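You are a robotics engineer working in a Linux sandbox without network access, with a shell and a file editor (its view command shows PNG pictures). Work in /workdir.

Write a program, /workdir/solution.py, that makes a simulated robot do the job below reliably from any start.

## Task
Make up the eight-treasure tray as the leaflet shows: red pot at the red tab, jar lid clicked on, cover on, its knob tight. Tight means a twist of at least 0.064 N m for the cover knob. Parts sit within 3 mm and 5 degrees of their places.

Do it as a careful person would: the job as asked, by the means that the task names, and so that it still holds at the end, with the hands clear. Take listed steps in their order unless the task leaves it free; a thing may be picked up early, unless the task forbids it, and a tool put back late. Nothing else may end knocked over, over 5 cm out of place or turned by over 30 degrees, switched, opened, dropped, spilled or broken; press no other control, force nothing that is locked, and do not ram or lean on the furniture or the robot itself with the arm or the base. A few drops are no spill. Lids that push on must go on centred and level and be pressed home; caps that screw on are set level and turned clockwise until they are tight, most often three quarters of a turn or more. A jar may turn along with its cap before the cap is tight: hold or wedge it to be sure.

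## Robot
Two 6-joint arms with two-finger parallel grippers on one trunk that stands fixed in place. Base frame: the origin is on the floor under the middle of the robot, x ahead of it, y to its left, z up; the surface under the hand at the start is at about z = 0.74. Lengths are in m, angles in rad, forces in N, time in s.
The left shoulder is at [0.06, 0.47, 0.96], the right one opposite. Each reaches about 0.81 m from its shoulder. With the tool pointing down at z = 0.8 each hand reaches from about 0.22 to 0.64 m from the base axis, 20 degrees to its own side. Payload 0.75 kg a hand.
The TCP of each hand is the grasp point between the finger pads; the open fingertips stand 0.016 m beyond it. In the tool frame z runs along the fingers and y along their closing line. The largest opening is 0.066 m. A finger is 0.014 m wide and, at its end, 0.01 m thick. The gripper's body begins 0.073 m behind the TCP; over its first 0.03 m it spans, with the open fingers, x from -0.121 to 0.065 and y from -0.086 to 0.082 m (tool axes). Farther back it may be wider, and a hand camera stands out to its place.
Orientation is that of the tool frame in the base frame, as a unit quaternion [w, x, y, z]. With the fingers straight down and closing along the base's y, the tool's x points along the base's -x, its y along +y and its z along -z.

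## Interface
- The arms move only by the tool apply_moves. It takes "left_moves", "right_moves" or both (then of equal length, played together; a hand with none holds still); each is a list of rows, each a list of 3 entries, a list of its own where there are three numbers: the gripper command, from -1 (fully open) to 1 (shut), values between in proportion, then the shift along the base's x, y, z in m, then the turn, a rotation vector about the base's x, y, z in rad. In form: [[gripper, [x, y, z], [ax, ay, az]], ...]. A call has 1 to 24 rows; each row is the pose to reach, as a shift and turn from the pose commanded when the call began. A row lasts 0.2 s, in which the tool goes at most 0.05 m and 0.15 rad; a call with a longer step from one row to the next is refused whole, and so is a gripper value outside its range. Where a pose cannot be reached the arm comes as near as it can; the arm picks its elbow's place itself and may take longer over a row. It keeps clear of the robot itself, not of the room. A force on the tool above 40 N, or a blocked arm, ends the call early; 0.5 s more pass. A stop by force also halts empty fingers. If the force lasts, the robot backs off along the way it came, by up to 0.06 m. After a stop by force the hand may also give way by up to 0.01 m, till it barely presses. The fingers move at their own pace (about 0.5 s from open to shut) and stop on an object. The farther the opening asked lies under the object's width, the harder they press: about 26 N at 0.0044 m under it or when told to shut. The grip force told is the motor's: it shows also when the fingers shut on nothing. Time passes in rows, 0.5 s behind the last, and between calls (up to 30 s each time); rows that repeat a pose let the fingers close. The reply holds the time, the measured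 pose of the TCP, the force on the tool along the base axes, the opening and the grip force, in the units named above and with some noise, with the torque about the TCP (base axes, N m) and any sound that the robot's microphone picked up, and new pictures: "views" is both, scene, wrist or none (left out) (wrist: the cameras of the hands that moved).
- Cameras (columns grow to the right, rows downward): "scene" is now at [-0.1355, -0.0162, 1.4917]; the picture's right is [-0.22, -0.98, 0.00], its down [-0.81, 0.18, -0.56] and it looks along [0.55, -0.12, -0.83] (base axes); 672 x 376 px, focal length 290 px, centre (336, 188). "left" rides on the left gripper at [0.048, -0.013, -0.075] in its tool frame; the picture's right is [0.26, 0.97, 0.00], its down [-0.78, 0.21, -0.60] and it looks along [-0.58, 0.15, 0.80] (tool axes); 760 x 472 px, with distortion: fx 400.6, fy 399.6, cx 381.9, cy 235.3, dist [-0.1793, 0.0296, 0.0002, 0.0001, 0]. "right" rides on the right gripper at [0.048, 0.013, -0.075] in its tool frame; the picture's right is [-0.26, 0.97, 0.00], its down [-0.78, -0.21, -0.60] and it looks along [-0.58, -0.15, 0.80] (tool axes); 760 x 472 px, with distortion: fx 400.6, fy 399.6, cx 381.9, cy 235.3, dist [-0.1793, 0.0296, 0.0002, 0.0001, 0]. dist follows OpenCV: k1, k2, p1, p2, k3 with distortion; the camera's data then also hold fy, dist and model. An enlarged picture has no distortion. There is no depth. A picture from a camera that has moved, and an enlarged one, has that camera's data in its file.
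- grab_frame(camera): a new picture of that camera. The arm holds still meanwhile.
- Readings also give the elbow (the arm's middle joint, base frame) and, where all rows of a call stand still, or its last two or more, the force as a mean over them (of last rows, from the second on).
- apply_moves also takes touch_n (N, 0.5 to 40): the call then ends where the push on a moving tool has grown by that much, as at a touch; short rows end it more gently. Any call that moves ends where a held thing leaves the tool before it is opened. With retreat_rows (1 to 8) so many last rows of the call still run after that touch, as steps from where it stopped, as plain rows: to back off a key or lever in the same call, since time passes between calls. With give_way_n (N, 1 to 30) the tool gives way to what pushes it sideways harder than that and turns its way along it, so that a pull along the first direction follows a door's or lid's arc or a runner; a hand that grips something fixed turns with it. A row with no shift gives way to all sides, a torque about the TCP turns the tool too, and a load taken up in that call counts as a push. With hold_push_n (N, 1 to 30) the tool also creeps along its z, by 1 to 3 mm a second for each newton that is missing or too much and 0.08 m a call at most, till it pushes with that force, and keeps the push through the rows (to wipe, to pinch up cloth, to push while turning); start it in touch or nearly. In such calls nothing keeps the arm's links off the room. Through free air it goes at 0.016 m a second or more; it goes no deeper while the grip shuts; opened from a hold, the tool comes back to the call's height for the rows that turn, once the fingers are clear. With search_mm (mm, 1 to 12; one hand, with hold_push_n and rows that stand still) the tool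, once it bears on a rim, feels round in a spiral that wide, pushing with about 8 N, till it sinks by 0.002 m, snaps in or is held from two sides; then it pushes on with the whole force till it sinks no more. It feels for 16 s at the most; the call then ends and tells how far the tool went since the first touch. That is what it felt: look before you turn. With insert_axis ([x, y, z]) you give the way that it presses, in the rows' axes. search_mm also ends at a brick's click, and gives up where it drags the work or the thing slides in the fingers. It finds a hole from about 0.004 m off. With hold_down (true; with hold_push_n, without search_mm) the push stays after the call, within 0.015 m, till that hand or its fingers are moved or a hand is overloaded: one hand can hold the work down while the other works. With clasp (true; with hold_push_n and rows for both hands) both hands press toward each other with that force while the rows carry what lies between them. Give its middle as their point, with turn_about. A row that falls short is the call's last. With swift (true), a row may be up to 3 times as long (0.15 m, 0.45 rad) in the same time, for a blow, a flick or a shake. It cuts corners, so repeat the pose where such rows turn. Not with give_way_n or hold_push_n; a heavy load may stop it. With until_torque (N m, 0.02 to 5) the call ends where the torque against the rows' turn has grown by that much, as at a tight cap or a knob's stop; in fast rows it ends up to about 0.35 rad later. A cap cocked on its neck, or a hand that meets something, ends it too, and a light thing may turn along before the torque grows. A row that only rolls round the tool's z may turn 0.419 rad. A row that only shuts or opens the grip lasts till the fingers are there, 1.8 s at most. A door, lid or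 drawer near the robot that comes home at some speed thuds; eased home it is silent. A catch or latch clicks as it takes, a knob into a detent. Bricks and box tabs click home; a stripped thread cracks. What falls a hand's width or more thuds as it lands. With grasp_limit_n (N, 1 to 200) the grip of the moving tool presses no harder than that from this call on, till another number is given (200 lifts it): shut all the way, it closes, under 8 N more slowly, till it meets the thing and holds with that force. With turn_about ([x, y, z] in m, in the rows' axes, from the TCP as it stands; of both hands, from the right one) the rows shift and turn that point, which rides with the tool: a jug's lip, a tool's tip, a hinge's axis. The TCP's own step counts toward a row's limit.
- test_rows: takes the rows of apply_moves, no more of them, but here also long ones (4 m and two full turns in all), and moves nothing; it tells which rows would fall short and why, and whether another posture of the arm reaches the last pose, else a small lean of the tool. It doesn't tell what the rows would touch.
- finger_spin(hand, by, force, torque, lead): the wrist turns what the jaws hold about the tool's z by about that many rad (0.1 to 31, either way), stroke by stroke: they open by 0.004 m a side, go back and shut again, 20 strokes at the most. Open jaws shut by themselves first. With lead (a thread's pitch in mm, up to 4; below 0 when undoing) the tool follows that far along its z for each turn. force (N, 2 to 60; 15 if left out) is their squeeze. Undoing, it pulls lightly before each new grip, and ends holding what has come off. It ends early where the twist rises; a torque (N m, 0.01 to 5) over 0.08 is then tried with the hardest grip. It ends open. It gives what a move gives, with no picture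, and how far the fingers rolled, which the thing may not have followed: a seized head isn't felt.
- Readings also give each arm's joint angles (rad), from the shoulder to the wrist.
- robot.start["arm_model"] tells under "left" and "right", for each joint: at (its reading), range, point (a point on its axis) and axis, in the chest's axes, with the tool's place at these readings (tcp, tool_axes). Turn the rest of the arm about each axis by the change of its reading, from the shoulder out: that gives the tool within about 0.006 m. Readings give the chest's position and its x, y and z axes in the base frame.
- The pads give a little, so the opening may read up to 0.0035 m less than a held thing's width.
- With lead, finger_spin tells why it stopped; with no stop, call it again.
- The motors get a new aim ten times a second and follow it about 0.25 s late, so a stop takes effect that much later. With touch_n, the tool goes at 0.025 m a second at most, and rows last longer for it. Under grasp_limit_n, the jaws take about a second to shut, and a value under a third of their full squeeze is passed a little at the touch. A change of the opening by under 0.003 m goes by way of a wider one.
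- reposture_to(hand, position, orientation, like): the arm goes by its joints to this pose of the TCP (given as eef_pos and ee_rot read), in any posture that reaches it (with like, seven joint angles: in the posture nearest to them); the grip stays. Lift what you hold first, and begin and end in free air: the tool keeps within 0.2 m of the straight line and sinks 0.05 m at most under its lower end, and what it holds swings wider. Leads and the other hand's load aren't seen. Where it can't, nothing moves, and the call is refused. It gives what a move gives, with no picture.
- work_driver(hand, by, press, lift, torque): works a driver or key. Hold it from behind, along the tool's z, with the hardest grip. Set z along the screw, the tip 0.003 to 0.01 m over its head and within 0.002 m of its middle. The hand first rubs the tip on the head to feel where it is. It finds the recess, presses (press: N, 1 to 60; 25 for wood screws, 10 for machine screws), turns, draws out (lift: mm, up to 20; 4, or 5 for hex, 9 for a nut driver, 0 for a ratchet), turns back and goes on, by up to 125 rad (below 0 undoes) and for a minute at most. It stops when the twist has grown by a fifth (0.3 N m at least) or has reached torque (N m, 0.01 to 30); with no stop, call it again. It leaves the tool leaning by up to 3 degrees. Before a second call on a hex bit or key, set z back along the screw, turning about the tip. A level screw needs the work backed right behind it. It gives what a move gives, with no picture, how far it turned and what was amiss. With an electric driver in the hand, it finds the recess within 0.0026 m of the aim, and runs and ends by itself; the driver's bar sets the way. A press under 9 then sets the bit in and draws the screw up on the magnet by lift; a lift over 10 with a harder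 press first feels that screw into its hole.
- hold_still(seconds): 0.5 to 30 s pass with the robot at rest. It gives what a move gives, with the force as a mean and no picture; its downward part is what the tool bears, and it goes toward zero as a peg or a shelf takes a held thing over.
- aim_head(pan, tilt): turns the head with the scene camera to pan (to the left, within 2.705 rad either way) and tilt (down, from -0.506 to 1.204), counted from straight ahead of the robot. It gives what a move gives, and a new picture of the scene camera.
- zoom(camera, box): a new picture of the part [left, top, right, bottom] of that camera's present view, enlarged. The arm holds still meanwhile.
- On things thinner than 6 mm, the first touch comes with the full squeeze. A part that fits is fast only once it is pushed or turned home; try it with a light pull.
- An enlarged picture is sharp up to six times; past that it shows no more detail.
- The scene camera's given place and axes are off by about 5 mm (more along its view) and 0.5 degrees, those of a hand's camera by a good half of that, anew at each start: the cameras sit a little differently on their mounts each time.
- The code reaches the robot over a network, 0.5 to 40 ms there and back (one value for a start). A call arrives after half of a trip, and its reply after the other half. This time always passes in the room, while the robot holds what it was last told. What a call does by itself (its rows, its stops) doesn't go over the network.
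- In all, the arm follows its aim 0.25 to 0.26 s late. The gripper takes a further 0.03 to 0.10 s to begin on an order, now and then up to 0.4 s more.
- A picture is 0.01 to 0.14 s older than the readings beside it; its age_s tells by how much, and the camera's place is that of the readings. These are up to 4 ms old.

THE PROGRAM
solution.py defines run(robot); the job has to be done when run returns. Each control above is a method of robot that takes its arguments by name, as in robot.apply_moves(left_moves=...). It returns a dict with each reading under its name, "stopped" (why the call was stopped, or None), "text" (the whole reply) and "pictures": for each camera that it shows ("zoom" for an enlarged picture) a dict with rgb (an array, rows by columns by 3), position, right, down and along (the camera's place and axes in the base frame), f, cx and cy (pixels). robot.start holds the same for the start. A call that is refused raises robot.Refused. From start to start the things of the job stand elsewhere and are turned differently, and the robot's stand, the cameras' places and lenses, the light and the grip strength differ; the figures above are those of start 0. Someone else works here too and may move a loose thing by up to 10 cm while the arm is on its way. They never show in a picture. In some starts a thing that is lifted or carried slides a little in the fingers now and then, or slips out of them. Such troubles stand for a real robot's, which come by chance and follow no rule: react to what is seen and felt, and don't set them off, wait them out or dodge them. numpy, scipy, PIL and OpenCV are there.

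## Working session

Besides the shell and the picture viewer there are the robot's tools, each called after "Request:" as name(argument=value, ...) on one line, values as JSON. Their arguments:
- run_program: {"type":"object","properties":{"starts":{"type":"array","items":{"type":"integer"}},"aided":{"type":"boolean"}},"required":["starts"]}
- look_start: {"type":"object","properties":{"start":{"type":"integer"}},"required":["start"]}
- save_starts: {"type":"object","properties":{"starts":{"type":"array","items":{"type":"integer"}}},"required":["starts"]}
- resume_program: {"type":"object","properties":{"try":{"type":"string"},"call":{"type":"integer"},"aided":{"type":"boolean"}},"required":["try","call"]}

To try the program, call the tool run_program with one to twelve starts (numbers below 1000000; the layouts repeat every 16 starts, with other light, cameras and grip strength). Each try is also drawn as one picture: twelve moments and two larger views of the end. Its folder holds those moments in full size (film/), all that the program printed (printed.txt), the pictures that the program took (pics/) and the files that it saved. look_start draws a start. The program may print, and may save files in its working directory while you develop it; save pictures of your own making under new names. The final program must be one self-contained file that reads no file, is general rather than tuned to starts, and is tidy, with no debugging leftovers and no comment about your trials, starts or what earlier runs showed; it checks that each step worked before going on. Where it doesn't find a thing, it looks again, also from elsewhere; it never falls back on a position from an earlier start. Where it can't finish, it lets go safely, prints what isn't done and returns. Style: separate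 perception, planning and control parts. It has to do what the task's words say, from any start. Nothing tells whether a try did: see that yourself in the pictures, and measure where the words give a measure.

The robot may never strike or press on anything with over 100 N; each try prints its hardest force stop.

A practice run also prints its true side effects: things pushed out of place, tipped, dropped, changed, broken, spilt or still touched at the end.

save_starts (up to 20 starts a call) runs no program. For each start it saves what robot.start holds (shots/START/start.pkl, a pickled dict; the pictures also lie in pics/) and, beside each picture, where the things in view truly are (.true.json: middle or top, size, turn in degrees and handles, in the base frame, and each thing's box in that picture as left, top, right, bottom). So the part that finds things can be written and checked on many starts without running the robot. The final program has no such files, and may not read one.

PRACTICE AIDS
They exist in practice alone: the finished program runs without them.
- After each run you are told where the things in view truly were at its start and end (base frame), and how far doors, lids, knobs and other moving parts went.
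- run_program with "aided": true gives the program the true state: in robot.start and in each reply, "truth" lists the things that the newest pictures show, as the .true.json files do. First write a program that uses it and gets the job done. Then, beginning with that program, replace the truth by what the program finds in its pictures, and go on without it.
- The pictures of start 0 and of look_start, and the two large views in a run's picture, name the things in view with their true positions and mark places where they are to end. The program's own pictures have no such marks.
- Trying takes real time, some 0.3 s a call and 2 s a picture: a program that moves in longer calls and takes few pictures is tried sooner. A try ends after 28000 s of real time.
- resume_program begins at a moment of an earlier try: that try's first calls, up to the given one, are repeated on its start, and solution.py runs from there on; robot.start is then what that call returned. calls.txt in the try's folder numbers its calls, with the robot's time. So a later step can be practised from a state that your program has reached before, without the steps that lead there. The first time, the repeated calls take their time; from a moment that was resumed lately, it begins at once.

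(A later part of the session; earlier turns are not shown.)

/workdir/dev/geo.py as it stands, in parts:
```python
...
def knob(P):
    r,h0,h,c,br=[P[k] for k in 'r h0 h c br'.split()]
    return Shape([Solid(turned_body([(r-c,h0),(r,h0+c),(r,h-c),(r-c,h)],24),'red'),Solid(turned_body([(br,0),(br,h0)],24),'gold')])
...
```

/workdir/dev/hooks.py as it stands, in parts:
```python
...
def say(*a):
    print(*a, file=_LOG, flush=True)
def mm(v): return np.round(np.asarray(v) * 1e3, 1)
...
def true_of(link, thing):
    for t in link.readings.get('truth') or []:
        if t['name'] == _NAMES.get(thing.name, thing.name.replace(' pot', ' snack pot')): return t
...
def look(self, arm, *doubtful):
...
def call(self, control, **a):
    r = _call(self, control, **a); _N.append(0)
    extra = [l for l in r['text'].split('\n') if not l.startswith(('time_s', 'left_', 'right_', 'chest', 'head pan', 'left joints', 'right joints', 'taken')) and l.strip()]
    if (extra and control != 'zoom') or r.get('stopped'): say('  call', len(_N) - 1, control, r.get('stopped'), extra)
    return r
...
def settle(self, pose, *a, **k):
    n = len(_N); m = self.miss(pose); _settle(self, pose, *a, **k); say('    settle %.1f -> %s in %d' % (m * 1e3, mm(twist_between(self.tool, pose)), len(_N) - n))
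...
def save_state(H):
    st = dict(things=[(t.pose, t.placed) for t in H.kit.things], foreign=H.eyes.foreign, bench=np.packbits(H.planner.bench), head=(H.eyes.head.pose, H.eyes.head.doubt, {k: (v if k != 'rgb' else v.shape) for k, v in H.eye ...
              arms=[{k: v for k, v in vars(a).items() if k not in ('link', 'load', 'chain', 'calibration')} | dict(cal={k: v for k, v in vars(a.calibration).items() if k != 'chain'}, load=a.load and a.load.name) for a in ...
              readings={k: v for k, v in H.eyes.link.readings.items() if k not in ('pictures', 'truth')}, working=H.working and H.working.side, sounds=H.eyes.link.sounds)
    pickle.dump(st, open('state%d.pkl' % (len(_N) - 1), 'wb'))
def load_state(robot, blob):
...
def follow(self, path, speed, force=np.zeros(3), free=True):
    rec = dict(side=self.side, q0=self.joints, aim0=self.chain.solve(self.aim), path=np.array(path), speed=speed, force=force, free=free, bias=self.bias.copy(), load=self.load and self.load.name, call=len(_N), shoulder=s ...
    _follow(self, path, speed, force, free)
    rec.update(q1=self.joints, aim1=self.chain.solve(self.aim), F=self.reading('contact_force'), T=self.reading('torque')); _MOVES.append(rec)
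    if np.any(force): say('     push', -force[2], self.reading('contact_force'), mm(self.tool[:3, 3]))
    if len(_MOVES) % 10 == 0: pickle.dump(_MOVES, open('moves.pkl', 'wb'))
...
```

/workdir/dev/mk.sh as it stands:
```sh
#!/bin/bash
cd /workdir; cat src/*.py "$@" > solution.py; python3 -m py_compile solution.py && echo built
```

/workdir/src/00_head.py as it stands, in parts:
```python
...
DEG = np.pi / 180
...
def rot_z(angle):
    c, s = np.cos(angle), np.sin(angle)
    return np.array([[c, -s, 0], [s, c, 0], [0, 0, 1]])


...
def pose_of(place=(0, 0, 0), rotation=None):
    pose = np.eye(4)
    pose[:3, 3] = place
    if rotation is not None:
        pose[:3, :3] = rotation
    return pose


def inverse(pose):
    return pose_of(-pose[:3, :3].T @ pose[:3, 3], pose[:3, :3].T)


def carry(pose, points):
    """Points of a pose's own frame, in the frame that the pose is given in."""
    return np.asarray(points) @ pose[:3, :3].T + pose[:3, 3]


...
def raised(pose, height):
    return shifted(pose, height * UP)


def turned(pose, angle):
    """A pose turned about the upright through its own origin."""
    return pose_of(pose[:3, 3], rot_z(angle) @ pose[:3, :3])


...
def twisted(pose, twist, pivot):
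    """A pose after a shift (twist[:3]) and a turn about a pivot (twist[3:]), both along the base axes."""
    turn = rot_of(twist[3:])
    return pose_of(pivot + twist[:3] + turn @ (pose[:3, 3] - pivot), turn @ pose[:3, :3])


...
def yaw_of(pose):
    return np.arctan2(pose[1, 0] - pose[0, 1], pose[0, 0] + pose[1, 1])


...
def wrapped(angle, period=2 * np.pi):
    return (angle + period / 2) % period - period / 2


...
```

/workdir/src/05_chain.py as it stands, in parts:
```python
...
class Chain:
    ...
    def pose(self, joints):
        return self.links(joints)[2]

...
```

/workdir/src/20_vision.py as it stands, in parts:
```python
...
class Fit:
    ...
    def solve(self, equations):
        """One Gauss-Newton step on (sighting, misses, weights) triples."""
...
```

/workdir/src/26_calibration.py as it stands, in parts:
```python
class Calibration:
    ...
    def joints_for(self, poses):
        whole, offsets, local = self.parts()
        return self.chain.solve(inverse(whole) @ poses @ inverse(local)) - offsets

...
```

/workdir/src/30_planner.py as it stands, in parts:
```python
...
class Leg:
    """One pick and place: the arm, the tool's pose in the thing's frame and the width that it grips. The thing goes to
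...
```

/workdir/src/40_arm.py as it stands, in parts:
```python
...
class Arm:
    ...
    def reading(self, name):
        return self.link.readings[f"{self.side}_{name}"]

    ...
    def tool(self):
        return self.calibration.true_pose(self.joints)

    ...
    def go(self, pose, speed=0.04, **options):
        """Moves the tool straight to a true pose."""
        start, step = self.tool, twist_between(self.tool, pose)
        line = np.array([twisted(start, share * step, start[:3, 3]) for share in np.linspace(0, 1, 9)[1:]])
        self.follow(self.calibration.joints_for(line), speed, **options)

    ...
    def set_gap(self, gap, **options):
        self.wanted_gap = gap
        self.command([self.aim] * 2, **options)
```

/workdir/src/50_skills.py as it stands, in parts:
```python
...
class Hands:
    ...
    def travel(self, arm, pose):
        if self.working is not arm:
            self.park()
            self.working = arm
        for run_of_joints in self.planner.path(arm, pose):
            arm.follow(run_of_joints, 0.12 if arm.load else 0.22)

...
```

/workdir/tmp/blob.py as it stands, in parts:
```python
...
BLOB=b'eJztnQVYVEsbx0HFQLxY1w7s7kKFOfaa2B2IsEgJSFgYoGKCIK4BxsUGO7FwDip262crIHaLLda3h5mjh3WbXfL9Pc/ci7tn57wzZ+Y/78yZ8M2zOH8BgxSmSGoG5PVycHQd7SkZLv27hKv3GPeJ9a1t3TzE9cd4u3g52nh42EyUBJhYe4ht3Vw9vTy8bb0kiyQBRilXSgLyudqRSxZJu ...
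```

```bash
cd /workdir && cut -c1-260 runs/015_start11/dev.txt
```

```text
lean -20.0 cost 0.2636161198860324 sweep -65.0 14.999999999999998
lean -14.999999999999998 cost 0.20207884254620717 sweep -65.0 20.0
lean -10.0 cost 0.16692188140217568 sweep -65.0 29.999999999999996
lean -5.0 cost 0.14670027984609244 sweep -55.0 75.0
lean 0.0 cost 0.12402859261184339 sweep -75.0 75.0
lean 5.0 cost 0.009995374604246897 sweep -75.0 75.0
lean 10.0 cost 0.03145898132404023 sweep -75.0 75.0
lean 14.999999999999998 cost 0.0677643990035707 sweep -75.0 75.0
lean 20.0 cost 0.11902258633845468 sweep -75.0 75.0
lean 25.0 cost 0.21854493066934869 sweep -75.0 75.0
lean 29.999999999999996 cost 0.3983770593263638 sweep -75.0 59.99999999999999
lean 35.0 cost 0.6044548677295782 sweep -20.0 55.0
lean 40.0 cost 0.7873869430180231 sweep -59.99999999999999 10.0
lean 45.0 cost 0.9742869872451908 sweep -50.0 10.0
lean 50.0 cost 1.1807255472090734 sweep -50.0 5.0
best (np.float64(0.009995374604246897), np.int64(3), 5, np.float64(-1.3089969389957472), np.float64(1.3089969389957472))
  look001 t=541 right corr [-0.5 -0.2  1.1] [ 0.2  0.2 -0. ] sd [0.8 0.8 0.1] tra:9/25 red:77/91 tea:69/80 yel:91/104 blu:98/101 pin:64/73 gre:69/71 cov:143/175 kno:47/66  1.4s
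knob est [ 518.8 -113.7   72.5] [-0.   0.   0.2] ([0.514, -0.123, 0.826], -95.0, 0, [0.813, 0.839])
    settle 1.5 -> [ 0.5  0.6 -0.4  0.9 -1.3 -1. ] in 1
stroke 0 gap 0.0287 grasp 8.8
  15 miss [ 0.1 -0.4 -0.1 -1.3  2.8 -0.7] lag [  5.1 -40.1   1.6  -0.4  -3.4   7.2] T [-70.  50.  70.] F [5.8, 3.6, -2.4] knob ([0.514, -0.123, 0.826], -110.0, 0, [0.813, 0.839]) tray ([0.505, -0.124, 0.755], -90.0) cov -45.0
  30 miss [-0.  -0.2 -0.2  0.4  0.9  0.5] lag [  5.3 -41.8   5.8  -0.2  -8.2   5.8] T [-10.  80.  70.] F [4.6, 3.1, 0.8] knob ([0.514, -0.123, 0.826], -125.0, 0, [0.813, 0.839]) tray ([0.505, -0.124, 0.755], -90.0) cov -45.0
  45 miss [ 0.4  0.  -0.2 -0.7  3.5 -1.7] lag [  5.  -36.9  -3.5  -0.   -1.3   8. ] T [120. 190.  20.] F [6.1, 4.6, -1.5] knob ([0.513, -0.124, 0.826], -140.0, 0, [0.813, 0.839]) tray ([0.505, -0.124, 0.755], -90.0) cov -45.0
  60 miss [ 0.9 -0.1 -0.1 -1.   5.7 -4.2] lag [  4.  -33.8  -9.6   0.6   3.7   9.3] T [ 70. 160.  50.] F [6.0, 5.2, -0.5] knob ([0.513, -0.124, 0.826], -155.0, 0, [0.813, 0.839]) tray ([0.505, -0.124, 0.755], -90.0) cov -45.0
  75 miss [ 0.2 -0.4  0.2  4.7 -2.  -4.5] lag [  4.4 -16.3  -4.4   0.  -10.3   9.6] T [  90. -130.   70.] F [-4.5, -5.2, -0.5] knob ([0.513, -0.123, 0.826], -170.0, 0, [0.813, 0.839]) tray ([0.505, -0.124, 0.755], -90.0) cov -45.0
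  90 miss [ 0.4 -0.4  0.  -2.5  2.3  0.9] lag [  5.2 -38.2  -1.6  -3.1  -1.5   5.8] T [-90. -20.  20.] F [5.2, 4.5, -1.0] knob ([0.513, -0.124, 0.826], 174.0, 0, [0.813, 0.839]) tray ([0.505, -0.124, 0.755], -90.0) cov -45.0
  105 miss [ 0.2 -0.6 -0.   4.1 -0.5 -1.1] lag [  4.  -15.2  -6.   -0.2  -7.2   6.2] T [130.  20.  50.] F [-5.5, -5.0, 1.1] knob ([0.514, -0.124, 0.826], 160.0, 0, [0.813, 0.839]) tray ([0.505, -0.124, 0.755], -90.0) cov -45.0
  120 miss [ 0.  -0.7 -0.1  3.   3.2 -3.5] lag [  3.5 -13.1 -10.2   0.9  -1.5   7.6] T [110.  90.  30.] F [-2.9, -2.6, 0.3] knob ([0.514, -0.123, 0.826], 145.0, 0, [0.813, 0.839]) tray ([0.505, -0.124, 0.755], -90.0) cov -45.0
  135 miss [-0.2 -0.7 -0.2  2.6 -2.8 -1.3] lag [  5.2 -17.8  -0.6  -3.8 -10.5   8.9] T [30. 60. 50.] F [-3.5, -3.6, 1.0] knob ([0.514, -0.123, 0.826], 129.0, 0, [0.813, 0.839]) tray ([0.505, -0.124, 0.755], -90.0) cov -45.0
  150 miss [-0.4 -0.7 -0.1  4.3 -1.6 -7.6] lag [  4.8 -18.8   0.7  -2.1 -10.3  14.6] T [ 130. -150.   30.] F [-5.1, -4.6, 0.0] knob ([0.514, -0.123, 0.826], 115.0, 0, [0.813, 0.839]) tray ([0.505, -0.124, 0.755], -90.0) cov -45.0
  look002 t=574 right corr [ 0.1  0.2 -0.8] [-0.  0. -0.] sd [0.7 0.7 0.1] tra:12/26 red:74/86 tea:76/84 yel:96/109 blu:89/92 pin:66/73 gre:68/70 cov:147/170 kno:46/67  1.5s
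knob est [ 518.9 -114.2   72.5] [-0.   0.   0.3] ([0.514, -0.123, 0.826], 114.0, 0, [0.813, 0.839])
    settle 1.0 -> [ 0.7  0.3  1.2  2.5 -2.6 -1.5] in 0
stroke 1 gap 0.0292 grasp 10.0
  15 miss [ 0.2 -0.  -0.1 -2.3  4.9 -2.2] lag [  5.2 -34.8  -8.7   0.7   2.4   7.8] T [  0. 110.  50.] F [4.6, 4.2, -1.9] knob ([0.513, -0.124, 0.826], 99.0, 0, [0.813, 0.839]) tray ([0.505, -0.124, 0.755], -90.0) cov -45.0
  30 miss [-0.1 -0.6 -0.2 -5.1  5.1 -4.3] lag [  5.5 -35.8  -6.2  -1.8   2.6  10.8] T [-20.  90.  60.] F [5.8, 3.4, 0.0] knob ([0.513, -0.124, 0.826], 85.0, 0, [0.813, 0.839]) tray ([0.505, -0.124, 0.755], -90.0) cov -45.0
  45 miss [ 0.2 -0.7 -0.2 -2.   7.6  3.5] lag [  3.4 -34.5  -8.4   2.8   4.2  -0.5] T [ 90. 180.  30.] F [6.9, 5.3, -0.2] knob ([0.513, -0.124, 0.826], 69.0, 0, [0.813, 0.839]) tray ([0.505, -0.124, 0.755], -90.0) cov -45.0
  60 miss [-0.3 -0.8 -0.  -1.2  5.5 -4.8] lag [  4.3 -39.   -0.2   1.2  -2.1   8.6] T [-140.   40.    0.] F [5.1, 3.1, 0.2] knob ([0.513, -0.124, 0.826], 54.0, 0, [0.812, 0.839]) tray ([0.505, -0.124, 0.755], -90.0) cov -45.0
  75 miss [-0.2 -0.6 -0.2  0.1 -0.2 -4.6] lag [  5.3 -42.2   6.7  -1.9 -11.   10. ] T [-150.   50.   40.] F [5.5, 4.0, -0.4] knob ([0.513, -0.124, 0.825], 39.0, 0, [0.812, 0.838]) tray ([0.505, -0.124, 0.755], -90.0) cov -45.0
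  90 miss [-0.5 -1.  -0.2 -0.4  3.1 -3. ] lag [  4.5 -41.6   5.8  -0.4  -7.1   7.1] T [30. 20. 70.] F [4.6, 2.6, -3.2] knob ([0.513, -0.124, 0.825], 24.0, 0, [0.812, 0.838]) tray ([0.505, -0.124, 0.755], -90.0) cov -45.0
  105 miss [ 0.3 -0.7 -0.4  1.7  0.9 -6.5] lag [  4.1 -11.  -13.3  -1.   -3.   10.5] T [110. -80.  50.] F [-4.2, -3.9, 0.3] knob ([0.513, -0.124, 0.825], 9.0, 0, [0.812, 0.838]) tray ([0.505, -0.124, 0.755], -90.0) cov -45.0
  120 miss [ 0.  -0.5 -0.3  4.  -1.9 -4.6] lag [  4.6 -14.9  -6.2  -1.4  -9.7   9.6] T [130.  20.  50.] F [-3.6, -4.3, 0.4] knob ([0.513, -0.124, 0.825], -6.0, 0, [0.812, 0.838]) tray ([0.505, -0.124, 0.755], -90.0) cov -45.0
  135 miss [ 0.2 -0.1 -0.2  3.3  2.3  2. ] lag [  3.9 -10.5 -15.3   1.2  -1.7   1.3] T [90. 90. 50.] F [-3.8, -4.4, 1.3] knob ([0.513, -0.124, 0.825], -21.0, 0, [0.812, 0.838]) tray ([0.505, -0.124, 0.755], -90.0) cov -45.0
  150 miss [-0.2 -0.2 -0.1  3.9 -2.8  1.2] lag [  5.4 -16.6  -4.   -2.4 -10.9   5.2] T [ 170. -120.   80.] F [-5.3, -5.0, 0.1] knob ([0.513, -0.124, 0.825], -36.0, 0, [0.812, 0.838]) tray ([0.505, -0.124, 0.755], -90.0) cov -45.0
  look003 t=607 right corr [-0.1 -0.1 -0.1] [ 0. -0.  0.] sd [0.7 0.7 0.1] tra:10/27 red:74/86 tea:73/82 yel:95/109 blu:93/96 pin:68/80 gre:69/70 cov:139/162 kno:56/66  1.3s
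knob est [ 518.3 -114.9   72.5] [-0.   0.   0.4] ([0.513, -0.124, 0.825], -36.0, 0, [0.812, 0.838])
    settle 0.7 -> [-0.3 -0.6  0.1 -2.3  2.7 -4.1] in 0
stroke 2 gap 0.0288 grasp 9.8
  15 miss [ 0.2 -0.1 -0.   1.6  2.6 -1.7] lag [  4.1 -40.9   3.    1.   -5.    5.7] T [ 50. 150.  20.] F [5.1, 4.3, -2.2] knob ([0.512, -0.125, 0.825], -51.0, 0, [0.812, 0.838]) tray ([0.505, -0.124, 0.755], -90.0) cov -45.0
  30 miss [ 0.4 -0.2 -0.3 -1.2 -0.1 -5.1] lag [  5.1 -40.5   3.2  -3.4  -6.4  11. ] T [  0.  90. -10.] F [5.6, 3.8, -0.9] knob ([0.512, -0.125, 0.825], -66.0, 0, [0.812, 0.838]) tray ([0.505, -0.124, 0.755], -90.0) cov -45.0
  45 miss [ 0.6 -0.3 -0.2 -0.1 -0.  -5.7] lag [  4.6 -40.5   3.5  -2.8  -7.2  11. ] T [-120.   60.   50.] F [4.7, 4.4, -0.8] knob ([0.512, -0.125, 0.825], -81.0, 0, [0.812, 0.838]) tray ([0.505, -0.124, 0.755], -90.0) cov -45.0
  60 miss [ 0.8 -0.2 -0.5  0.9  1.6 -4.1] lag [  3.9 -38.2   0.3  -1.1  -5.4   8.2] T [ 20. 110.  50.] F [0.9, -0.4, -3.3] knob ([0.512, -0.125, 0.825], -96.0, 0, [0.812, 0.838]) tray ([0.505, -0.124, 0.755], -90.0) cov -45.0
  75 miss [ 1.  -0.3 -0.4 -1.1  1.6 -2. ] lag [  4.1 -36.4  -2.9  -3.1  -2.3   6.7] T [ 50. 100.  30.] F [6.1, 4.4, -1.0] knob ([0.512, -0.125, 0.825], -111.0, 0, [0.812, 0.838]) tray ([0.505, -0.124, 0.755], -90.0) cov -45.0
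  90 miss [ 1.  -0.7 -0.1  5.2 -1.7 -5.7] lag [  2.5 -14.2  -7.7  -0.6  -7.4   8.2] T [ 70. 100.  40.] F [-5.1, -3.7, 1.0] knob ([0.512, -0.125, 0.825], -126.0, 0, [0.812, 0.838]) tray ([0.505, -0.124, 0.755], -90.0) cov -45.0
  105 miss [ 1.1 -0.7 -0.3  1.7 -0.2 -5.5] lag [  3.1 -14.  -11.   -3.   -3.1   9.1] T [-150.  100.   40.] F [-1.5, -0.7, -1.3] knob ([0.513, -0.125, 0.825], -141.0, 0, [0.812, 0.838]) tray ([0.505, -0.124, 0.755], -90.0) cov -45.0
  120 miss [ 0.3 -0.9 -0.3  6.6  1.1 -4.5] lag [  1.9 -15.9  -4.1   1.5  -8.    6.1] T [140. -10.  60.] F [-6.1, -5.2, 0.3] knob ([0.513, -0.125, 0.825], -156.0, 0, [0.812, 0.838]) tray ([0.505, -0.124, 0.755], -90.0) cov -45.0
  135 miss [ 0.5 -1.1 -0.4  7.3 -2.1 -4.3] lag [  2.  -18.6   1.4  -0.6 -13.6   7.1] T [ 40. 110.  10.] F [-4.1, -3.1, 1.5] knob ([0.513, -0.125, 0.825], -172.0, 0, [0.812, 0.838]) tray ([0.505, -0.124, 0.755], -90.0) cov -45.0
  150 miss [ 0.6 -1.3 -0.1  0.1  0.4 -6.5] lag [ -3.2 -13.3 -10.   -4.7  -0.6  10.6] T [-20.  90.  50.] F [-4.1, -2.9, -0.4] knob ([0.513, -0.125, 0.825], 173.0, 0, [0.812, 0.838]) tray ([0.505, -0.124, 0.755], -90.0) cov -45.0
  look004 t=639 right corr [ 0.1  0.3 -0.2] [ 0.1  0.  -0. ] sd [0.6 0.6 0.1] tra:10/28 red:73/85 tea:77/85 yel:98/113 blu:90/92 pin:68/79 gre:71/72 cov:139/163 kno:58/66  1.3s
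knob est [ 518.3 -115.5   71.5] [-0.   0.   0.6] ([0.513, -0.125, 0.825], 173.0, 0, [0.812, 0.838])
    settle 0.5 -> [-0.   0.4 -0.  -0.9  3.   6.7] in 0
stroke 3 gap 0.0287 grasp 9.8
  15 miss [ 0.1 -0.1 -0.   0.9  3.  -7.1] lag [  4.7 -41.5   3.8   0.5  -5.7   9.3] T [ 10. 170.  40.] F [6.1, 4.4, -1.5] knob ([0.513, -0.125, 0.825], 159.0, 0, [0.812, 0.838]) tray ([0.504, -0.125, 0.755], -90.0) cov -45.0
  30 miss [ 0.5  0.1 -0.1 -2.7  7.3 -7.4] lag [  4.6 -34.  -10.2  -0.3   6.4  10.4] T [-70. 190.  60.] F [7.3, 4.7, -0.8] knob ([0.513, -0.125, 0.825], 143.0, 0, [0.812, 0.838]) tray ([0.504, -0.125, 0.755], -90.0) cov -45.0
  45 miss [ 1.   0.1 -0.1 -1.8  6.4 -4. ] lag [  3.9 -33.1 -11.6  -0.1   5.9   6. ] T [ 20. 250.  30.] F [6.1, 5.1, -1.0] knob ([0.512, -0.125, 0.825], 128.0, 0, [0.812, 0.838]) tray ([0.504, -0.125, 0.755], -90.0) cov -45.0
  60 miss [ 0.6 -0.6 -0.2  1.   2.5 -8.2] lag [  3.6 -10.9 -14.3  -0.8  -6.4   9.4] T [-130.   30.  -10.] F [-3.9, -4.1, 1.0] knob ([0.513, -0.125, 0.825], 113.0, 0, [0.812, 0.838]) tray ([0.504, -0.125, 0.755], -90.0) cov -45.0
  75 miss [ 1.1 -0.6 -0.3  2.6  4.6 -7.7] lag [  2.1 -37.8  -1.3   1.7  -3.6   6.7] T [130. -40.  60.] F [2.6, 2.6, -2.7] knob ([0.513, -0.125, 0.825], 98.0, 0, [0.812, 0.838]) tray ([0.504, -0.125, 0.755], -90.0) cov -45.0
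  90 miss [ 0.3 -1.4 -0.3  3.2 -1.1 -1. ] lag [  2.7 -17.8  -0.6  -1.6 -10.2   1.6] T [100. 100.  50.] F [-4.8, -3.3, 0.7] knob ([0.513, -0.125, 0.825], 83.0, 0, [0.812, 0.838]) tray ([0.504, -0.125, 0.755], -90.0) cov -45.0
  105 miss [ 1.7 -0.9 -0.3  3.1 -0.8 -8.6] lag [  2.  -30.6   3.7  -2.4  -4.4   8.6] T [110.  40.  40.] F [2.0, 1.8, -1.7] knob ([0.512, -0.125, 0.825], 68.0, 0, [0.812, 0.838]) tray ([0.504, -0.125, 0.755], -90.0) cov -45.0
  120 miss [ 1.4 -1.3 -0.3  5.5 -0.  -7.8] lag [  0.9 -14.4  -7.6  -0.3  -7.2   6.4] T [130.  60.  50.] F [-4.8, -3.8, 0.9] knob ([0.513, -0.125, 0.825], 53.0, 0, [0.811, 0.838]) tray ([0.504, -0.125, 0.755], -90.0) cov -45.0
  135 miss [ 0.8 -1.6 -0.2  1.4 -5.6 -8.4] lag [ -5.5 -19.3   2.1  -7.9 -13.1  12.2] T [ 40. -10.  20.] F [-5.7, -4.1, 1.5] knob ([0.513, -0.125, 0.824], 38.0, 0, [0.811, 0.837]) tray ([0.504, -0.125, 0.755], -90.0) cov -45.0
  150 miss [ 0.3 -2.3 -0.4  0.9 -3.3 -1.8] lag [  1.4 -22.2   7.7  -6.7 -14.1   4.6] T [30. 60. 70.] F [-2.0, -2.8, 0.3] knob ([0.514, -0.125, 0.824], 23.0, 0, [0.811, 0.837]) tray ([0.504, -0.125, 0.755], -90.0) cov -45.0
  look005 t=671 right corr [0.2 0.1 0.1] [-0.  0.  0.] sd [0.6 0.6 0.1] tra:10/28 red:73/85 tea:74/86 yel:99/113 blu:90/92 pin:68/77 gre:70/72 cov:149/176 kno:58/66  0.9s
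knob est [ 519.1 -115.3   71.5] [-0.  -0.   0.3] ([0.514, -0.125, 0.824], 23.0, 0, [0.811, 0.837])
    settle 2.1 -> [ 1.   1.   2.4  3.  -2.2  3.6] in 2
stroke 4 gap 0.0288 grasp 10.0
  15 miss [-0.4 -0.6 -0.5  1.   3.2 -5.4] lag [  4.6 -44.4   5.4   0.4  -8.5  10.4] T [-60. -10.  30.] F [5.2, 2.2, -2.9] knob ([0.513, -0.125, 0.824], 8.0, 0, [0.811, 0.837]) tray ([0.504, -0.125, 0.755], -90.0) cov -45.0
  30 miss [-0.3 -0.9 -0.5  0.5  2.6 -8.3] lag [  4.4 -44.7   6.6  -0.9  -9.6  13.3] T [-60. -60.  70.] F [4.9, 4.0, -0.1] knob ([0.513, -0.125, 0.824], -7.0, 0, [0.811, 0.837]) tray ([0.504, -0.125, 0.755], -90.0) cov -45.0
  45 miss [ 0.6 -0.4 -0.5  1.7  1.5  2.4] lag [  3.8 -40.7  -0.5  -0.3  -7.5   1.9] T [140. -50.  30.] F [1.8, 2.4, -2.7] knob ([0.513, -0.125, 0.824], -23.0, 0, [0.811, 0.837]) tray ([0.504, -0.125, 0.755], -90.0) cov -46.0
  60 miss [  1.   -0.2  -0.5   1.3   1.2 -12.2] lag [  4.2 -39.4  -3.   -2.3  -6.9  17.4] T [ 10. -60.  70.] F [4.3, 3.9, -3.8] knob ([0.513, -0.125, 0.824], -37.0, 0, [0.811, 0.837]) tray ([0.504, -0.125, 0.755], -90.0) cov -46.0
  75 miss [ 1.  -0.6 -0.3  3.3  2.4 -1.4] lag [  2.6 -33.9  -2.    0.7  -7.1   4.1] T [50. 40. 70.] F [1.5, 1.5, -1.5] knob ([0.513, -0.125, 0.824], -53.0, 0, [0.811, 0.837]) tray ([0.504, -0.125, 0.755], -90.0) cov -46.0
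  90 miss [ 0.4 -0.7 -0.4  2.9 -2.2 -6.6] lag [  4.3 -16.1  -8.7  -3.8 -10.9  12.4] T [-40. -80.  60.] F [-6.3, -5.4, -0.5] knob ([0.513, -0.125, 0.824], -67.0, 0, [0.811, 0.837]) tray ([0.504, -0.125, 0.755], -90.0) cov -45.0
  105 miss [ 1.4 -0.8 -0.5  5.4 -3.8 -3.7] lag [  2.8 -18.   -2.7  -3.  -11.5   7.9] T [110. -10.  70.] F [-4.5, -3.2, -0.9] knob ([0.512, -0.125, 0.824], -83.0, 0, [0.811, 0.837]) tray ([0.504, -0.125, 0.755], -90.0) cov -46.0
  120 miss [ 0.5 -1.8 -0.5  5.6 -1.8 -5.9] lag [  1.9 -19.9  -1.5  -2.2 -13.1   9.3] T [ 20. 130.  50.] F [-3.9, -3.7, 1.8] knob ([0.513, -0.125, 0.824], -98.0, 0, [0.811, 0.837]) tray ([0.504, -0.125, 0.755], -90.0) cov -46.0
  135 miss [ 0.5 -2.2 -0.6 -2.3  0.1 -6.2] lag [ -0.8 -15.2 -10.2  -7.3  -2.3  11.6] T [-40. 130.  10.] F [-4.3, -2.6, -0.2] knob ([0.513, -0.125, 0.824], -113.0, 0, [0.811, 0.837]) tray ([0.504, -0.125, 0.755], -90.0) cov -46.0
  150 miss [ 0.6 -1.8 -0.6 -1.3  0.2 -5.2] lag [ -1.4 -14.4 -11.9  -6.5  -2.   10.3] T [ 70. -20.  60.] F [-5.1, -4.3, -0.5] knob ([0.513, -0.125, 0.824], -128.0, 0, [0.811, 0.837]) tray ([0.504, -0.125, 0.755], -90.0) cov -46.0
  look006 t=705 right corr [-0.3 -0.5 -0. ] [-0.2  0.1  0. ] sd [0.6 0.6 0.1] tra:13/29 red:74/85 tea:79/88 yel:102/117 blu:89/92 pin:68/79 gre:70/72 cov:154/180 kno:56/68  1.2s
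knob est [ 518.6 -115.    70.5] [-0.  -0.   0.3] ([0.513, -0.125, 0.824], -128.0, 0, [0.811, 0.837])
    settle 1.3 -> [-1.1 -0.3 -1.9 -3.7  4.1  0.1] in 2
stroke 5 gap 0.0286 grasp 9.5
  15 miss [ 0.1  0.2 -0.2 -1.6 -1.9 -0.3] lag [  6.6 -43.6   5.3  -3.8  -7.9   8.6] T [ 0. 10. 60.] F [6.2, 4.0, -0.1] knob ([0.515, -0.124, 0.824], -146.0, 0, [0.811, 0.837]) tray ([0.506, -0.124, 0.755], -90.0) cov -45.0
  30 miss [ 0.5  0.7 -0.1  3.5 -2.1 -6.9] lag [  5.7 -43.9   6.6  -0.4 -12.3  13.2] T [  30. -100.   40.] F [2.0, 1.5, 0.6] knob ([0.514, -0.124, 0.824], -161.0, 0, [0.811, 0.837]) tray ([0.506, -0.124, 0.755], -90.0) cov -45.0
  45 miss [ 0.4  0.8 -0.3 -0.6 -1.3 -2.6] lag [  6.9 -40.4   0.5  -3.6  -6.4  11.2] T [-50. -10.  60.] F [4.9, 3.5, -0.1] knob ([0.514, -0.124, 0.824], -176.0, 0, [0.811, 0.837]) tray ([0.506, -0.124, 0.755], -90.0) cov -46.0
  60 miss [ 0.5  1.  -0.2 -2.4 -2.  -1.7] lag [  7.6 -37.8  -3.2  -6.   -3.8  11.6] T [-30. -20.  60.] F [3.8, 2.8, 0.7] knob ([0.514, -0.124, 0.824], 169.0, 0, [0.811, 0.837]) tray ([0.506, -0.124, 0.755], -90.0) cov -46.0
  75 miss [ 0.3  0.9 -0.1  1.8 -2.1  3.5] lag [  6.4 -13.1 -13.1  -2.5  -4.7   4.1] T [170. 100.  80.] F [-5.1, -4.0, 0.8] knob ([0.514, -0.124, 0.824], 153.0, 0, [0.811, 0.837]) tray ([0.506, -0.124, 0.755], -90.0) cov -46.0
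  90 miss [ 0.3  0.9 -0.4  5.4 -3.1  1.6] lag [  5.7 -15.   -8.3  -0.9  -8.7   5.2] T [220.  30.  50.] F [-4.8, -5.7, 0.7] knob ([0.514, -0.124, 0.824], 138.0, 0, [0.811, 0.837]) tray ([0.506, -0.124, 0.755], -90.0) cov -46.0
  105 miss [ 0.3  0.9 -0.5  5.5 -3.2 -1.1] lag [  5.7 -15.6  -7.2  -1.6  -9.3   8.4] T [150.  20.  90.] F [-4.5, -4.7, -0.1] knob ([0.514, -0.124, 0.824], 123.0, 0, [0.811, 0.837]) tray ([0.506, -0.124, 0.755], -90.0) cov -46.0
  120 miss [ 0.4  1.2 -0.3  7.  -4.6  0.3] lag [  5.9 -16.4  -6.6  -1.7 -11.1   7.4] T [130.  30. 110.] F [-5.1, -5.5, 1.3] knob ([0.514, -0.124, 0.824], 108.0, 0, [0.811, 0.837]) tray ([0.506, -0.124, 0.755], -90.0) cov -46.0
  135 miss [ 0.1  1.5 -0.3  6.6 -1.9  0.9] lag [  6.2 -15.   -9.5  -0.5  -7.1   6.8] T [170. -70.  30.] F [-5.1, -5.4, -0.2] knob ([0.514, -0.124, 0.824], 93.0, 0, [0.811, 0.837]) tray ([0.506, -0.124, 0.755], -90.0) cov -46.0
  150 miss [ 0.4  1.6 -0.4  4.9  1.4 -1.1] lag [  5.6  -9.5 -20.1   0.4   1.8   7.4] T [-70.  60.  80.] F [-5.0, -4.7, 1.1] knob ([0.514, -0.124, 0.824], 78.0, 0, [0.811, 0.837]) tray ([0.506, -0.124, 0.755], -90.0) cov -46.0
  look007 t=738 right corr [-0.4  0.   0.2] [-0. -0.  0.] sd [0.6 0.6 0.1] tra:8/27 red:74/85 tea:78/84 yel:96/110 blu:91/93 pin:67/77 gre:71/73 cov:150/171 kno:52/66  1.0s
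knob est [ 519.2 -114.7   70.5] [-0.  -0.  -0.2] ([0.514, -0.124, 0.824], 78.0, 0, [0.811, 0.837])
    settle 1.3 -> [-1.1 -1.  -5.1 -1.7  2.7 -0.8] in 2
stroke 6 gap 0.0284 grasp 9.2
  15 miss [ 0.5  0.3  0.7  1.   4.7 -4.7] lag [  4.  -39.6  -2.6   2.    0.9   9.7] T [-60.  70.  80.] F [6.2, 4.2, 0.0] knob ([0.515, -0.124, 0.824], 62.0, 0, [0.811, 0.837]) tray ([0.506, -0.124, 0.755], -90.0) cov -45.0
  30 miss [ 0.7  0.5  0.7 -2.2  4.7 -3.1] lag [  4.9 -35.8  -9.6  -0.8   6.2   9.7] T [-60. 100.  60.] F [6.8, 4.4, 1.0] knob ([0.515, -0.124, 0.823], 47.0, 0, [0.81, 0.837]) tray ([0.506, -0.124, 0.755], -90.0) cov -45.0
  45 miss [ 1.6  1.   0.7  2.4 -1.1 -3.3] lag [  4.7 -38.1  -7.7  -1.   -4.    9. ] T [  30. -150.   60.] F [-0.4, -0.7, -4.6] knob ([0.514, -0.124, 0.823], 31.0, 0, [0.81, 0.836]) tray ([0.506, -0.124, 0.755], -90.0) cov -45.0
  60 miss [-0.   0.   0.5  4.3  2.6  1.7] lag [  3.6 -31.2  -7.2   3.1  -8.6   1.8] T [  0. 170.  60.] F [-0.3, -0.9, -1.1] knob ([0.515, -0.123, 0.824], 16.0, 0, [0.811, 0.837]) tray ([0.506, -0.124, 0.755], -90.0) cov -45.0
  75 miss [ 0.5  0.5  0.6 -1.   4.9  0.5] lag [  4.7 -36.9  -7.1  -0.3   4.3   4.8] T [-90.   0.  30.] F [6.7, 4.4, -0.9] knob ([0.515, -0.124, 0.823], 1.0, 0, [0.81, 0.836]) tray ([0.506, -0.124, 0.755], -90.0) cov -45.0
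  90 miss [ 1.1  1.   0.6  7.  -0.9 -3.4] lag [  3.9 -12.2 -14.4   1.6  -3.2   7.6] T [ 80. -50.   0.] F [-4.5, -4.4, -0.2] knob ([0.514, -0.124, 0.823], -14.0, 0, [0.81, 0.836]) tray ([0.506, -0.124, 0.755], -90.0) cov -45.0
  105 miss [ 1.   0.9  0.5  7.5 -2.  -0.2] lag [  3.9 -14.  -10.9   1.   -6.2   4.7] T [20. 70. 60.] F [-3.5, -3.4, 1.5] knob ([0.514, -0.124, 0.823], -29.0, 0, [0.81, 0.836]) tray ([0.506, -0.124, 0.755], -90.0) cov -45.0
  120 miss [ 0.9  1.1  0.6  5.5 -1.9 -0.1] lag [  4.8 -12.8 -13.8  -0.9  -3.1   5.9] T [-80.  50.  60.] F [-3.3, -2.3, 0.2] knob ([0.514, -0.124, 0.823], -44.0, 0, [0.81, 0.836]) tray ([0.506, -0.124, 0.755], -90.0) cov -46.0
  135 miss [ 1.   0.9  0.3  4.7  0.6 -2.8] lag [  4.1 -10.4 -17.7  -0.2   1.1   7.6] T [60. 70. 40.] F [-3.3, -3.3, 0.4] knob ([0.514, -0.124, 0.823], -59.0, 0, [0.81, 0.836]) tray ([0.506, -0.124, 0.755], -90.0) cov -46.0
  150 miss [ 1.   0.8  0.5  9.9 -4.4 -7.1] lag [  2.1 -18.4  -3.1   0.1 -12.2  12.6] T [ 120. -130.   60.] F [-5.6, -5.6, 0.1] knob ([0.514, -0.124, 0.823], -74.0, 0, [0.81, 0.836]) tray ([0.506, -0.124, 0.755], -90.0) cov -46.0
```

```bash
cd /workdir && cat > dev/x9.py <<'EOF'
def run(robot):
    job=load_state(robot,BLOB); kit=job.kit; H=job.hands; P=job.planner; knob=kit.knob; link=job.link
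    arm=H.working
    grips,widths=P.grips(knob.handle)
    base=grips[3,5]; lo,hi=-75*DEG,75*DEG
    def tr(th):
        t=true_of(link,th); return (t['centre'],t['yaw'],t['foot_top_z'][0]) if t else None
    leg=Leg(knob,arm,pose_of(rotation=rot_z(hi))@base,0.029)
    arm.wanted_gap=leg.gap
    H.travel(arm,raised(knob.pose@leg.grip,0.025))
    job.eyes.look(arm,knob)
    arm.go(knob.pose@leg.grip,0.03)
    stops=0
    for stroke in range(22):
        job.eyes.look(arm,knob)
        arm.settle(knob.pose@leg.grip,0.001,2)
        save_state(H)
        arm.set_gap(0.0,grasp_limit_n=12)
        start=arm.tool
        centre=carry(start,inverse(leg.grip)[:3,3])
        arc=np.array([twisted(start,np.r_[0,0,-0.00016*turn,0,0,-turn],centre) for turn in np.linspace(0,hi-lo,31)])
        _c=arm.command
        arm.command=lambda poses:_c(poses,until_torque=0.08)
        stopped=False
        try: arm.follow(arm.calibration.joints_for(arc),0.1,free=False)
        except Trouble as t: stopped=True; say(t)
        del arm.command
        done=-wrapped(yaw_of(arm.tool@inverse(start)))
        lag=arm.chain.solve(arm.aim)-arm.joints
        T=arm.reading('torque'); F=arm.reading('contact_force')
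        link.call('grab_frame',camera=arm.side)
        say('stroke',stroke,'[%d] turned %.1f'%(len(_N)-1,done/DEG),'lag',mm(lag),'T',mm(T),'F',F,'knob',tr(knob),'tray',tr(kit.tray),'cov',tr(kit.cover))
        arm.set_gap(leg.gap)
        knob.pose=raised(knob.pose,-0.001*done/2/np.pi)
        back=np.array([turned(knob.pose,-turn)@leg.grip for turn in np.linspace(done,0,31)])
        arm.follow(arm.calibration.joints_for(back),0.2)
        stops=stops+1 if stopped else 0
        if stops>=3: break
EOF
dev/mk.sh dev/hooks.py tmp/blob.py dev/x9.py
```

```text
built
```

Request:
resume_program(try="014_start11", call=358, aided=true)

```text
start 11: the program ran to its end; ended at 942 s after 185 calls; force stops 0; side effects: none; picture: runs/016_start11/film.png
truly, at the start (base frame, m): lacquer tray middle [0.505, -0.125, 0.755], turned -90.0 degrees; red snack pot middle [0.324, -0.223, 0.765], turned -95.0 degrees; teal snack pot middle [0.441, -0.349, 0.765], turned -72.0 degrees; orange snack pot middle [0.33, 0.246, 0.765], turned -161.0 degrees; purple snack pot middle [0.32, 0.005, 0.765], turned -90.0 degrees; yellow snack pot middle [0.565, -0.331, 0.765], turned -75.0 degrees; blue snack pot middle [0.322, -0.114, 0.765], turned -95.0 degrees; pink snack pot middle [0.326, -0.375, 0.765], turned -94.0 degrees; green snack pot middle [0.324, 0.121, 0.765], turned -85.0 degrees; seed jar middle [0.334, -0.48, 0.763], turned -111.0 degrees; tray cover middle [0.521, 0.15, 0.767], turned -90.0 degrees; jar lid middle [0.463, -0.478, 0.746], turned -164.0 degrees; cover knob middle [0.588, -0.463, 0.753], turned -97.0 degrees; side board middle [0.47, -0.67, 0.795], turned -90.0 degrees; label rail middle [0.428, -0.67, 0.771], turned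 -90.0 degrees; cone shelf middle [0.331, -0.67, 0.757], turned -90.0 degrees
truly, at the end (base frame, m): lacquer tray middle [0.504, -0.126, 0.755], turned -91.0 degrees; red snack pot middle [0.442, -0.125, 0.771], turned -90.0 degrees; teal snack pot middle [0.462, -0.175, 0.771], turned -46.0 degrees; orange snack pot middle [0.511, -0.196, 0.771], turned 0.0 degrees; purple snack pot middle [0.561, -0.176, 0.771], turned 45.0 degrees; yellow snack pot middle [0.583, -0.126, 0.771], turned 89.0 degrees; blue snack pot middle [0.562, -0.077, 0.771], turned 134.0 degrees; pink snack pot middle [0.513, -0.056, 0.771], turned 179.0 degrees; green snack pot middle [0.463, -0.076, 0.771], turned -136.0 degrees; seed jar middle [0.512, -0.126, 0.769], turned 159.0 degrees; tray cover middle [0.512, -0.126, 0.789], turned -46.0 degrees; jar lid middle [0.512, -0.125, 0.793], turned 178.0 degrees; cover knob middle [0.512, -0.126, 0.82], turned -86.0 degrees; leaflet middle [0.748, -0.105, 0.873], turned -90.0 degrees; express label middle [0.437, 0.48, 0.815], turned -90.0 degrees; gift box right inner wall middle [0.314, 0.536, 0.741], turned to 0.0 degrees (shut 90.0, open 0.0)
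truly, parts that move: gift box right inner wall turns from 90 (shut) to 0 (open) degrees: 0 at the start, 0 to 0 on the way, 0 at the end
```

```bash
cd /workdir && grep -v -E "look0|settle" runs/016_start11/dev.txt | cut -c1-260
```

```text
stroke 0 [368] turned 149.9 lag [  4.5 -19.8  -0.9   0.  -13.4   8.3] T [ 180. -140.   70.] F [-4.8, -5.6, 0.0] knob ([0.514, -0.123, 0.826], 113.0, 0.813) tray ([0.506, -0.124, 0.755], -90.0, 0.74) cov ([0.514, -0.123, 0.789], -45.0, 0.762)
stroke 1 [377] turned 149.7 lag [  0.6 -15.1  -7.   -2.9  -6.3   6.6] T [ 40. -60.  50.] F [-4.3, -4.1, 0.4] knob ([0.515, -0.124, 0.825], -37.0, 0.812) tray ([0.506, -0.124, 0.755], -90.0, 0.74) cov ([0.515, -0.124, 0.789], -46.0, 0.762)
stroke 2 [385] turned 149.5 lag [  0.4 -18.5  -1.4   0.2 -10.5  10.1] T [ 140. -130.   90.] F [-4.7, -4.3, -0.6] knob ([0.515, -0.124, 0.825], 172.0, 0.812) tray ([0.506, -0.124, 0.755], -90.0, 0.74) cov ([0.515, -0.124, 0.789], -46.0, 0.762)
  call 391 apply_moves stopped in row 5 (right hand): the torque grew by the amount asked; the commanded pose is now the measured one ['stopped in row 5 (right hand): the torque grew by the amount asked; the commanded pose is now the measured one']
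the right arm was stopped: stopped in row 5 (right hand): the torque grew by the amount asked; the commanded pose is now the measured one
stroke 3 [392] turned 5.9 lag [-0.  0. -0.  0.  0. -0.] T [-50. 210. -70.] F [2.4, 2.6, 1.7] knob ([0.515, -0.123, 0.825], 166.0, 0.812) tray ([0.506, -0.123, 0.755], -90.0, 0.74) cov ([0.515, -0.123, 0.789], -46.0, 0.762)
stroke 4 [401] turned 149.8 lag [  -2.2  -64.6  126.6   12.2 -119.    13.1] T [210. -60.  80.] F [-4.8, -5.3, -1.7] knob ([0.515, -0.122, 0.827], 15.0, 0.814) tray ([0.506, -0.124, 0.755], -90.0, 0.74) cov ([0.515, -0.123, 0.792], -46.0, 0.761)
  call 409 apply_moves stopped in row 4 (right hand): the torque grew by the amount asked; the commanded pose is now the measured one ['stopped in row 4 (right hand): the torque grew by the amount asked; the commanded pose is now the measured one']
the right arm was stopped: stopped in row 4 (right hand): the torque grew by the amount asked; the commanded pose is now the measured one
stroke 5 [410] turned 3.5 lag [ 0.  0. -0. -0.  0.  0.] T [100.   0. -30.] F [-2.6, -0.9, -1.5] knob ([0.515, -0.124, 0.824], 12.0, 0.811) tray ([0.506, -0.124, 0.755], -90.0, 0.74) cov ([0.515, -0.124, 0.789], -46.0, 0.762)
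stroke 6 [419] turned 149.4 lag [  -4.1  -49.7  104.7    8.1 -102.5   19.9] T [80. 50. 50.] F [-3.6, -3.0, 0.0] knob ([0.515, -0.124, 0.824], -136.0, 0.811) tray ([0.506, -0.124, 0.755], -90.0, 0.74) cov ([0.515, -0.124, 0.789], -45.0, 0.762)
stroke 7 [427] turned 149.3 lag [  -4.6  -47.7  101.5    6.6 -101.2   20.5] T [20. 10. 50.] F [-4.3, -2.4, -0.3] knob ([0.515, -0.124, 0.824], 75.0, 0.811) tray ([0.506, -0.124, 0.755], -90.0, 0.74) cov ([0.515, -0.124, 0.789], -45.0, 0.762)
  call 433 apply_moves stopped in row 4 (right hand): the torque grew by the amount asked; the commanded pose is now the measured one ['stopped in row 4 (right hand): the torque grew by the amount asked; the commanded pose is now the measured one']
the right arm was stopped: stopped in row 4 (right hand): the torque grew by the amount asked; the commanded pose is now the measured one
stroke 8 [434] turned 4.7 lag [ 0.  0.  0. -0. -0.  0.] T [ 100. -120.  -40.] F [-4.6, -3.2, -2.7] knob ([0.514, -0.125, 0.824], 71.0, 0.811) tray ([0.506, -0.124, 0.755], -90.0, 0.74) cov ([0.514, -0.125, 0.789], -45.0, 0.762)
  call 441 apply_moves stopped in row 4 (right hand): the torque grew by the amount asked; the commanded pose is now the measured one ['stopped in row 4 (right hand): the torque grew by the amount asked; the commanded pose is now the measured one']
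the right arm was stopped: stopped in row 4 (right hand): the torque grew by the amount asked; the commanded pose is now the measured one
stroke 9 [442] turned 4.1 lag [ 0. -0.  0.  0.  0.  0.] T [  60. -110.  -40.] F [-4.6, -3.9, -1.7] knob ([0.514, -0.125, 0.824], 67.0, 0.811) tray ([0.506, -0.124, 0.755], -90.0, 0.74) cov ([0.514, -0.125, 0.789], -45.0, 0.762)
stroke 10 [451] turned 149.5 lag [  -3.2  -65.3  135.4   12.8 -122.8   18.2] T [ 20. -40.  40.] F [-3.2, -4.6, 0.8] knob ([0.515, -0.124, 0.823], -80.0, 0.81) tray ([0.506, -0.124, 0.755], -90.0, 0.74) cov ([0.515, -0.124, 0.789], -46.0, 0.762)
stroke 11 [460] turned 149.7 lag [  -1.8  -66.8  139.1   12.4 -129.6   13. ] T [100.   0.  40.] F [-4.8, -4.5, 0.2] knob ([0.514, -0.124, 0.823], 134.0, 0.81) tray ([0.506, -0.124, 0.755], -90.0, 0.74) cov ([0.514, -0.124, 0.789], -46.0, 0.762)
  call 466 apply_moves stopped in row 11 (right hand): the torque grew by the amount asked; the commanded pose is now the measured one ['stopped in row 11 (right hand): the torque grew by the amount asked; the commanded pose is now the measured one']
the right arm was stopped: stopped in row 11 (right hand): the torque grew by the amount asked; the commanded pose is now the measured one
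stroke 12 [467] turned 27.6 lag [ 0. -0.  0. -0. -0.  0.] T [  60. -100.  -20.] F [-1.0, -1.6, -2.6] knob ([0.514, -0.124, 0.823], 107.0, 0.81) tray ([0.506, -0.124, 0.755], -90.0, 0.74) cov ([0.514, -0.124, 0.789], -46.0, 0.762)
stroke 13 [474] turned 149.6 lag [ -6.  -39.   85.5  18.8 -87.6   9.7] T [ 350. -130.   90.] F [-4.3, -4.1, -0.2] knob ([0.514, -0.125, 0.822], -43.0, 0.809) tray ([0.506, -0.124, 0.755], -90.0, 0.74) cov ([0.514, -0.125, 0.789], -45.0, 0.762)
stroke 14 [482] turned 149.7 lag [ -1.8 -42.3  93.6  11.  -94.   13.2] T [210. -20.  40.] F [-6.2, -5.5, 1.5] knob ([0.513, -0.125, 0.822], 167.0, 0.809) tray ([0.505, -0.125, 0.755], -90.0, 0.74) cov ([0.513, -0.125, 0.789], -45.0, 0.762)
stroke 15 [490] turned 149.7 lag [ -2.2 -45.3  99.8  16.4 -98.5  13.1] T [ 0. 40.  0.] F [-0.6, -2.3, -0.9] knob ([0.514, -0.125, 0.822], 16.0, 0.809) tray ([0.505, -0.125, 0.755], -90.0, 0.74) cov ([0.514, -0.125, 0.789], -45.0, 0.762)
stroke 16 [500] turned 149.9 lag [  -2.7  -47.4  100.9   14.9 -102.2   12.3] T [80. 40. 70.] F [-2.2, -2.7, 2.2] knob ([0.515, -0.125, 0.821], -135.0, 0.808) tray ([0.506, -0.124, 0.755], -90.0, 0.74) cov ([0.515, -0.125, 0.789], -45.0, 0.762)
stroke 17 [510] turned 149.5 lag [ -8.6 -43.6  91.8  12.9 -92.3  11.3] T [230. -50.  60.] F [-5.9, -5.8, -0.4] knob ([0.515, -0.124, 0.821], 76.0, 0.808) tray ([0.506, -0.124, 0.755], -90.0, 0.74) cov ([0.515, -0.124, 0.789], -46.0, 0.762)
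  call 516 apply_moves stopped in row 6 (right hand): the torque grew by the amount asked; the commanded pose is now the measured one ['stopped in row 6 (right hand): the torque grew by the amount asked; the commanded pose is now the measured one']
the right arm was stopped: stopped in row 6 (right hand): the torque grew by the amount asked; the commanded pose is now the measured one
stroke 18 [517] turned 7.3 lag [ 0.  0. -0. -0.  0.  0.] T [ 40.  40. -80.] F [-1.5, -0.8, 0.0] knob ([0.514, -0.125, 0.821], 68.0, 0.808) tray ([0.506, -0.124, 0.755], -90.0, 0.74) cov ([0.514, -0.125, 0.789], -46.0, 0.762)
stroke 19 [526] turned 149.5 lag [ -0.2 -44.5  94.5   7.7 -97.   17.1] T [120.  30. 100.] F [-1.5, -3.1, -0.6] knob ([0.512, -0.125, 0.821], -78.0, 0.808) tray ([0.504, -0.126, 0.755], -91.0, 0.74) cov ([0.512, -0.126, 0.79], -47.0, 0.761)
  call 533 apply_moves stopped in row 6 (right hand): the torque grew by the amount asked; the commanded pose is now the measured one ['stopped in row 6 (right hand): the torque grew by the amount asked; the commanded pose is now the measured one']
the right arm was stopped: stopped in row 6 (right hand): the torque grew by the amount asked; the commanded pose is now the measured one
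stroke 20 [534] turned 8.5 lag [ 0. -0.  0. -0. -0.  0.] T [ -10.  110. -140.] F [1.8, 1.4, 2.2] knob ([0.512, -0.126, 0.82], -85.0, 0.807) tray ([0.504, -0.126, 0.755], -91.0, 0.74) cov ([0.512, -0.126, 0.789], -47.0, 0.762)
  call 540 apply_moves stopped in row 3 (right hand): the torque grew by the amount asked; the commanded pose is now the measured one ['stopped in row 3 (right hand): the torque grew by the amount asked; the commanded pose is now the measured one']
the right arm was stopped: stopped in row 3 (right hand): the torque grew by the amount asked; the commanded pose is now the measured one
stroke 21 [541] turned 1.9 lag [ 0. -0.  0. -0.  0.  0.] T [-110.  190. -120.] F [3.0, 2.3, 1.7] knob ([0.512, -0.126, 0.82], -86.0, 0.807) tray ([0.504, -0.126, 0.755], -91.0, 0.74) cov ([0.512, -0.126, 0.789], -46.0, 0.762)
```

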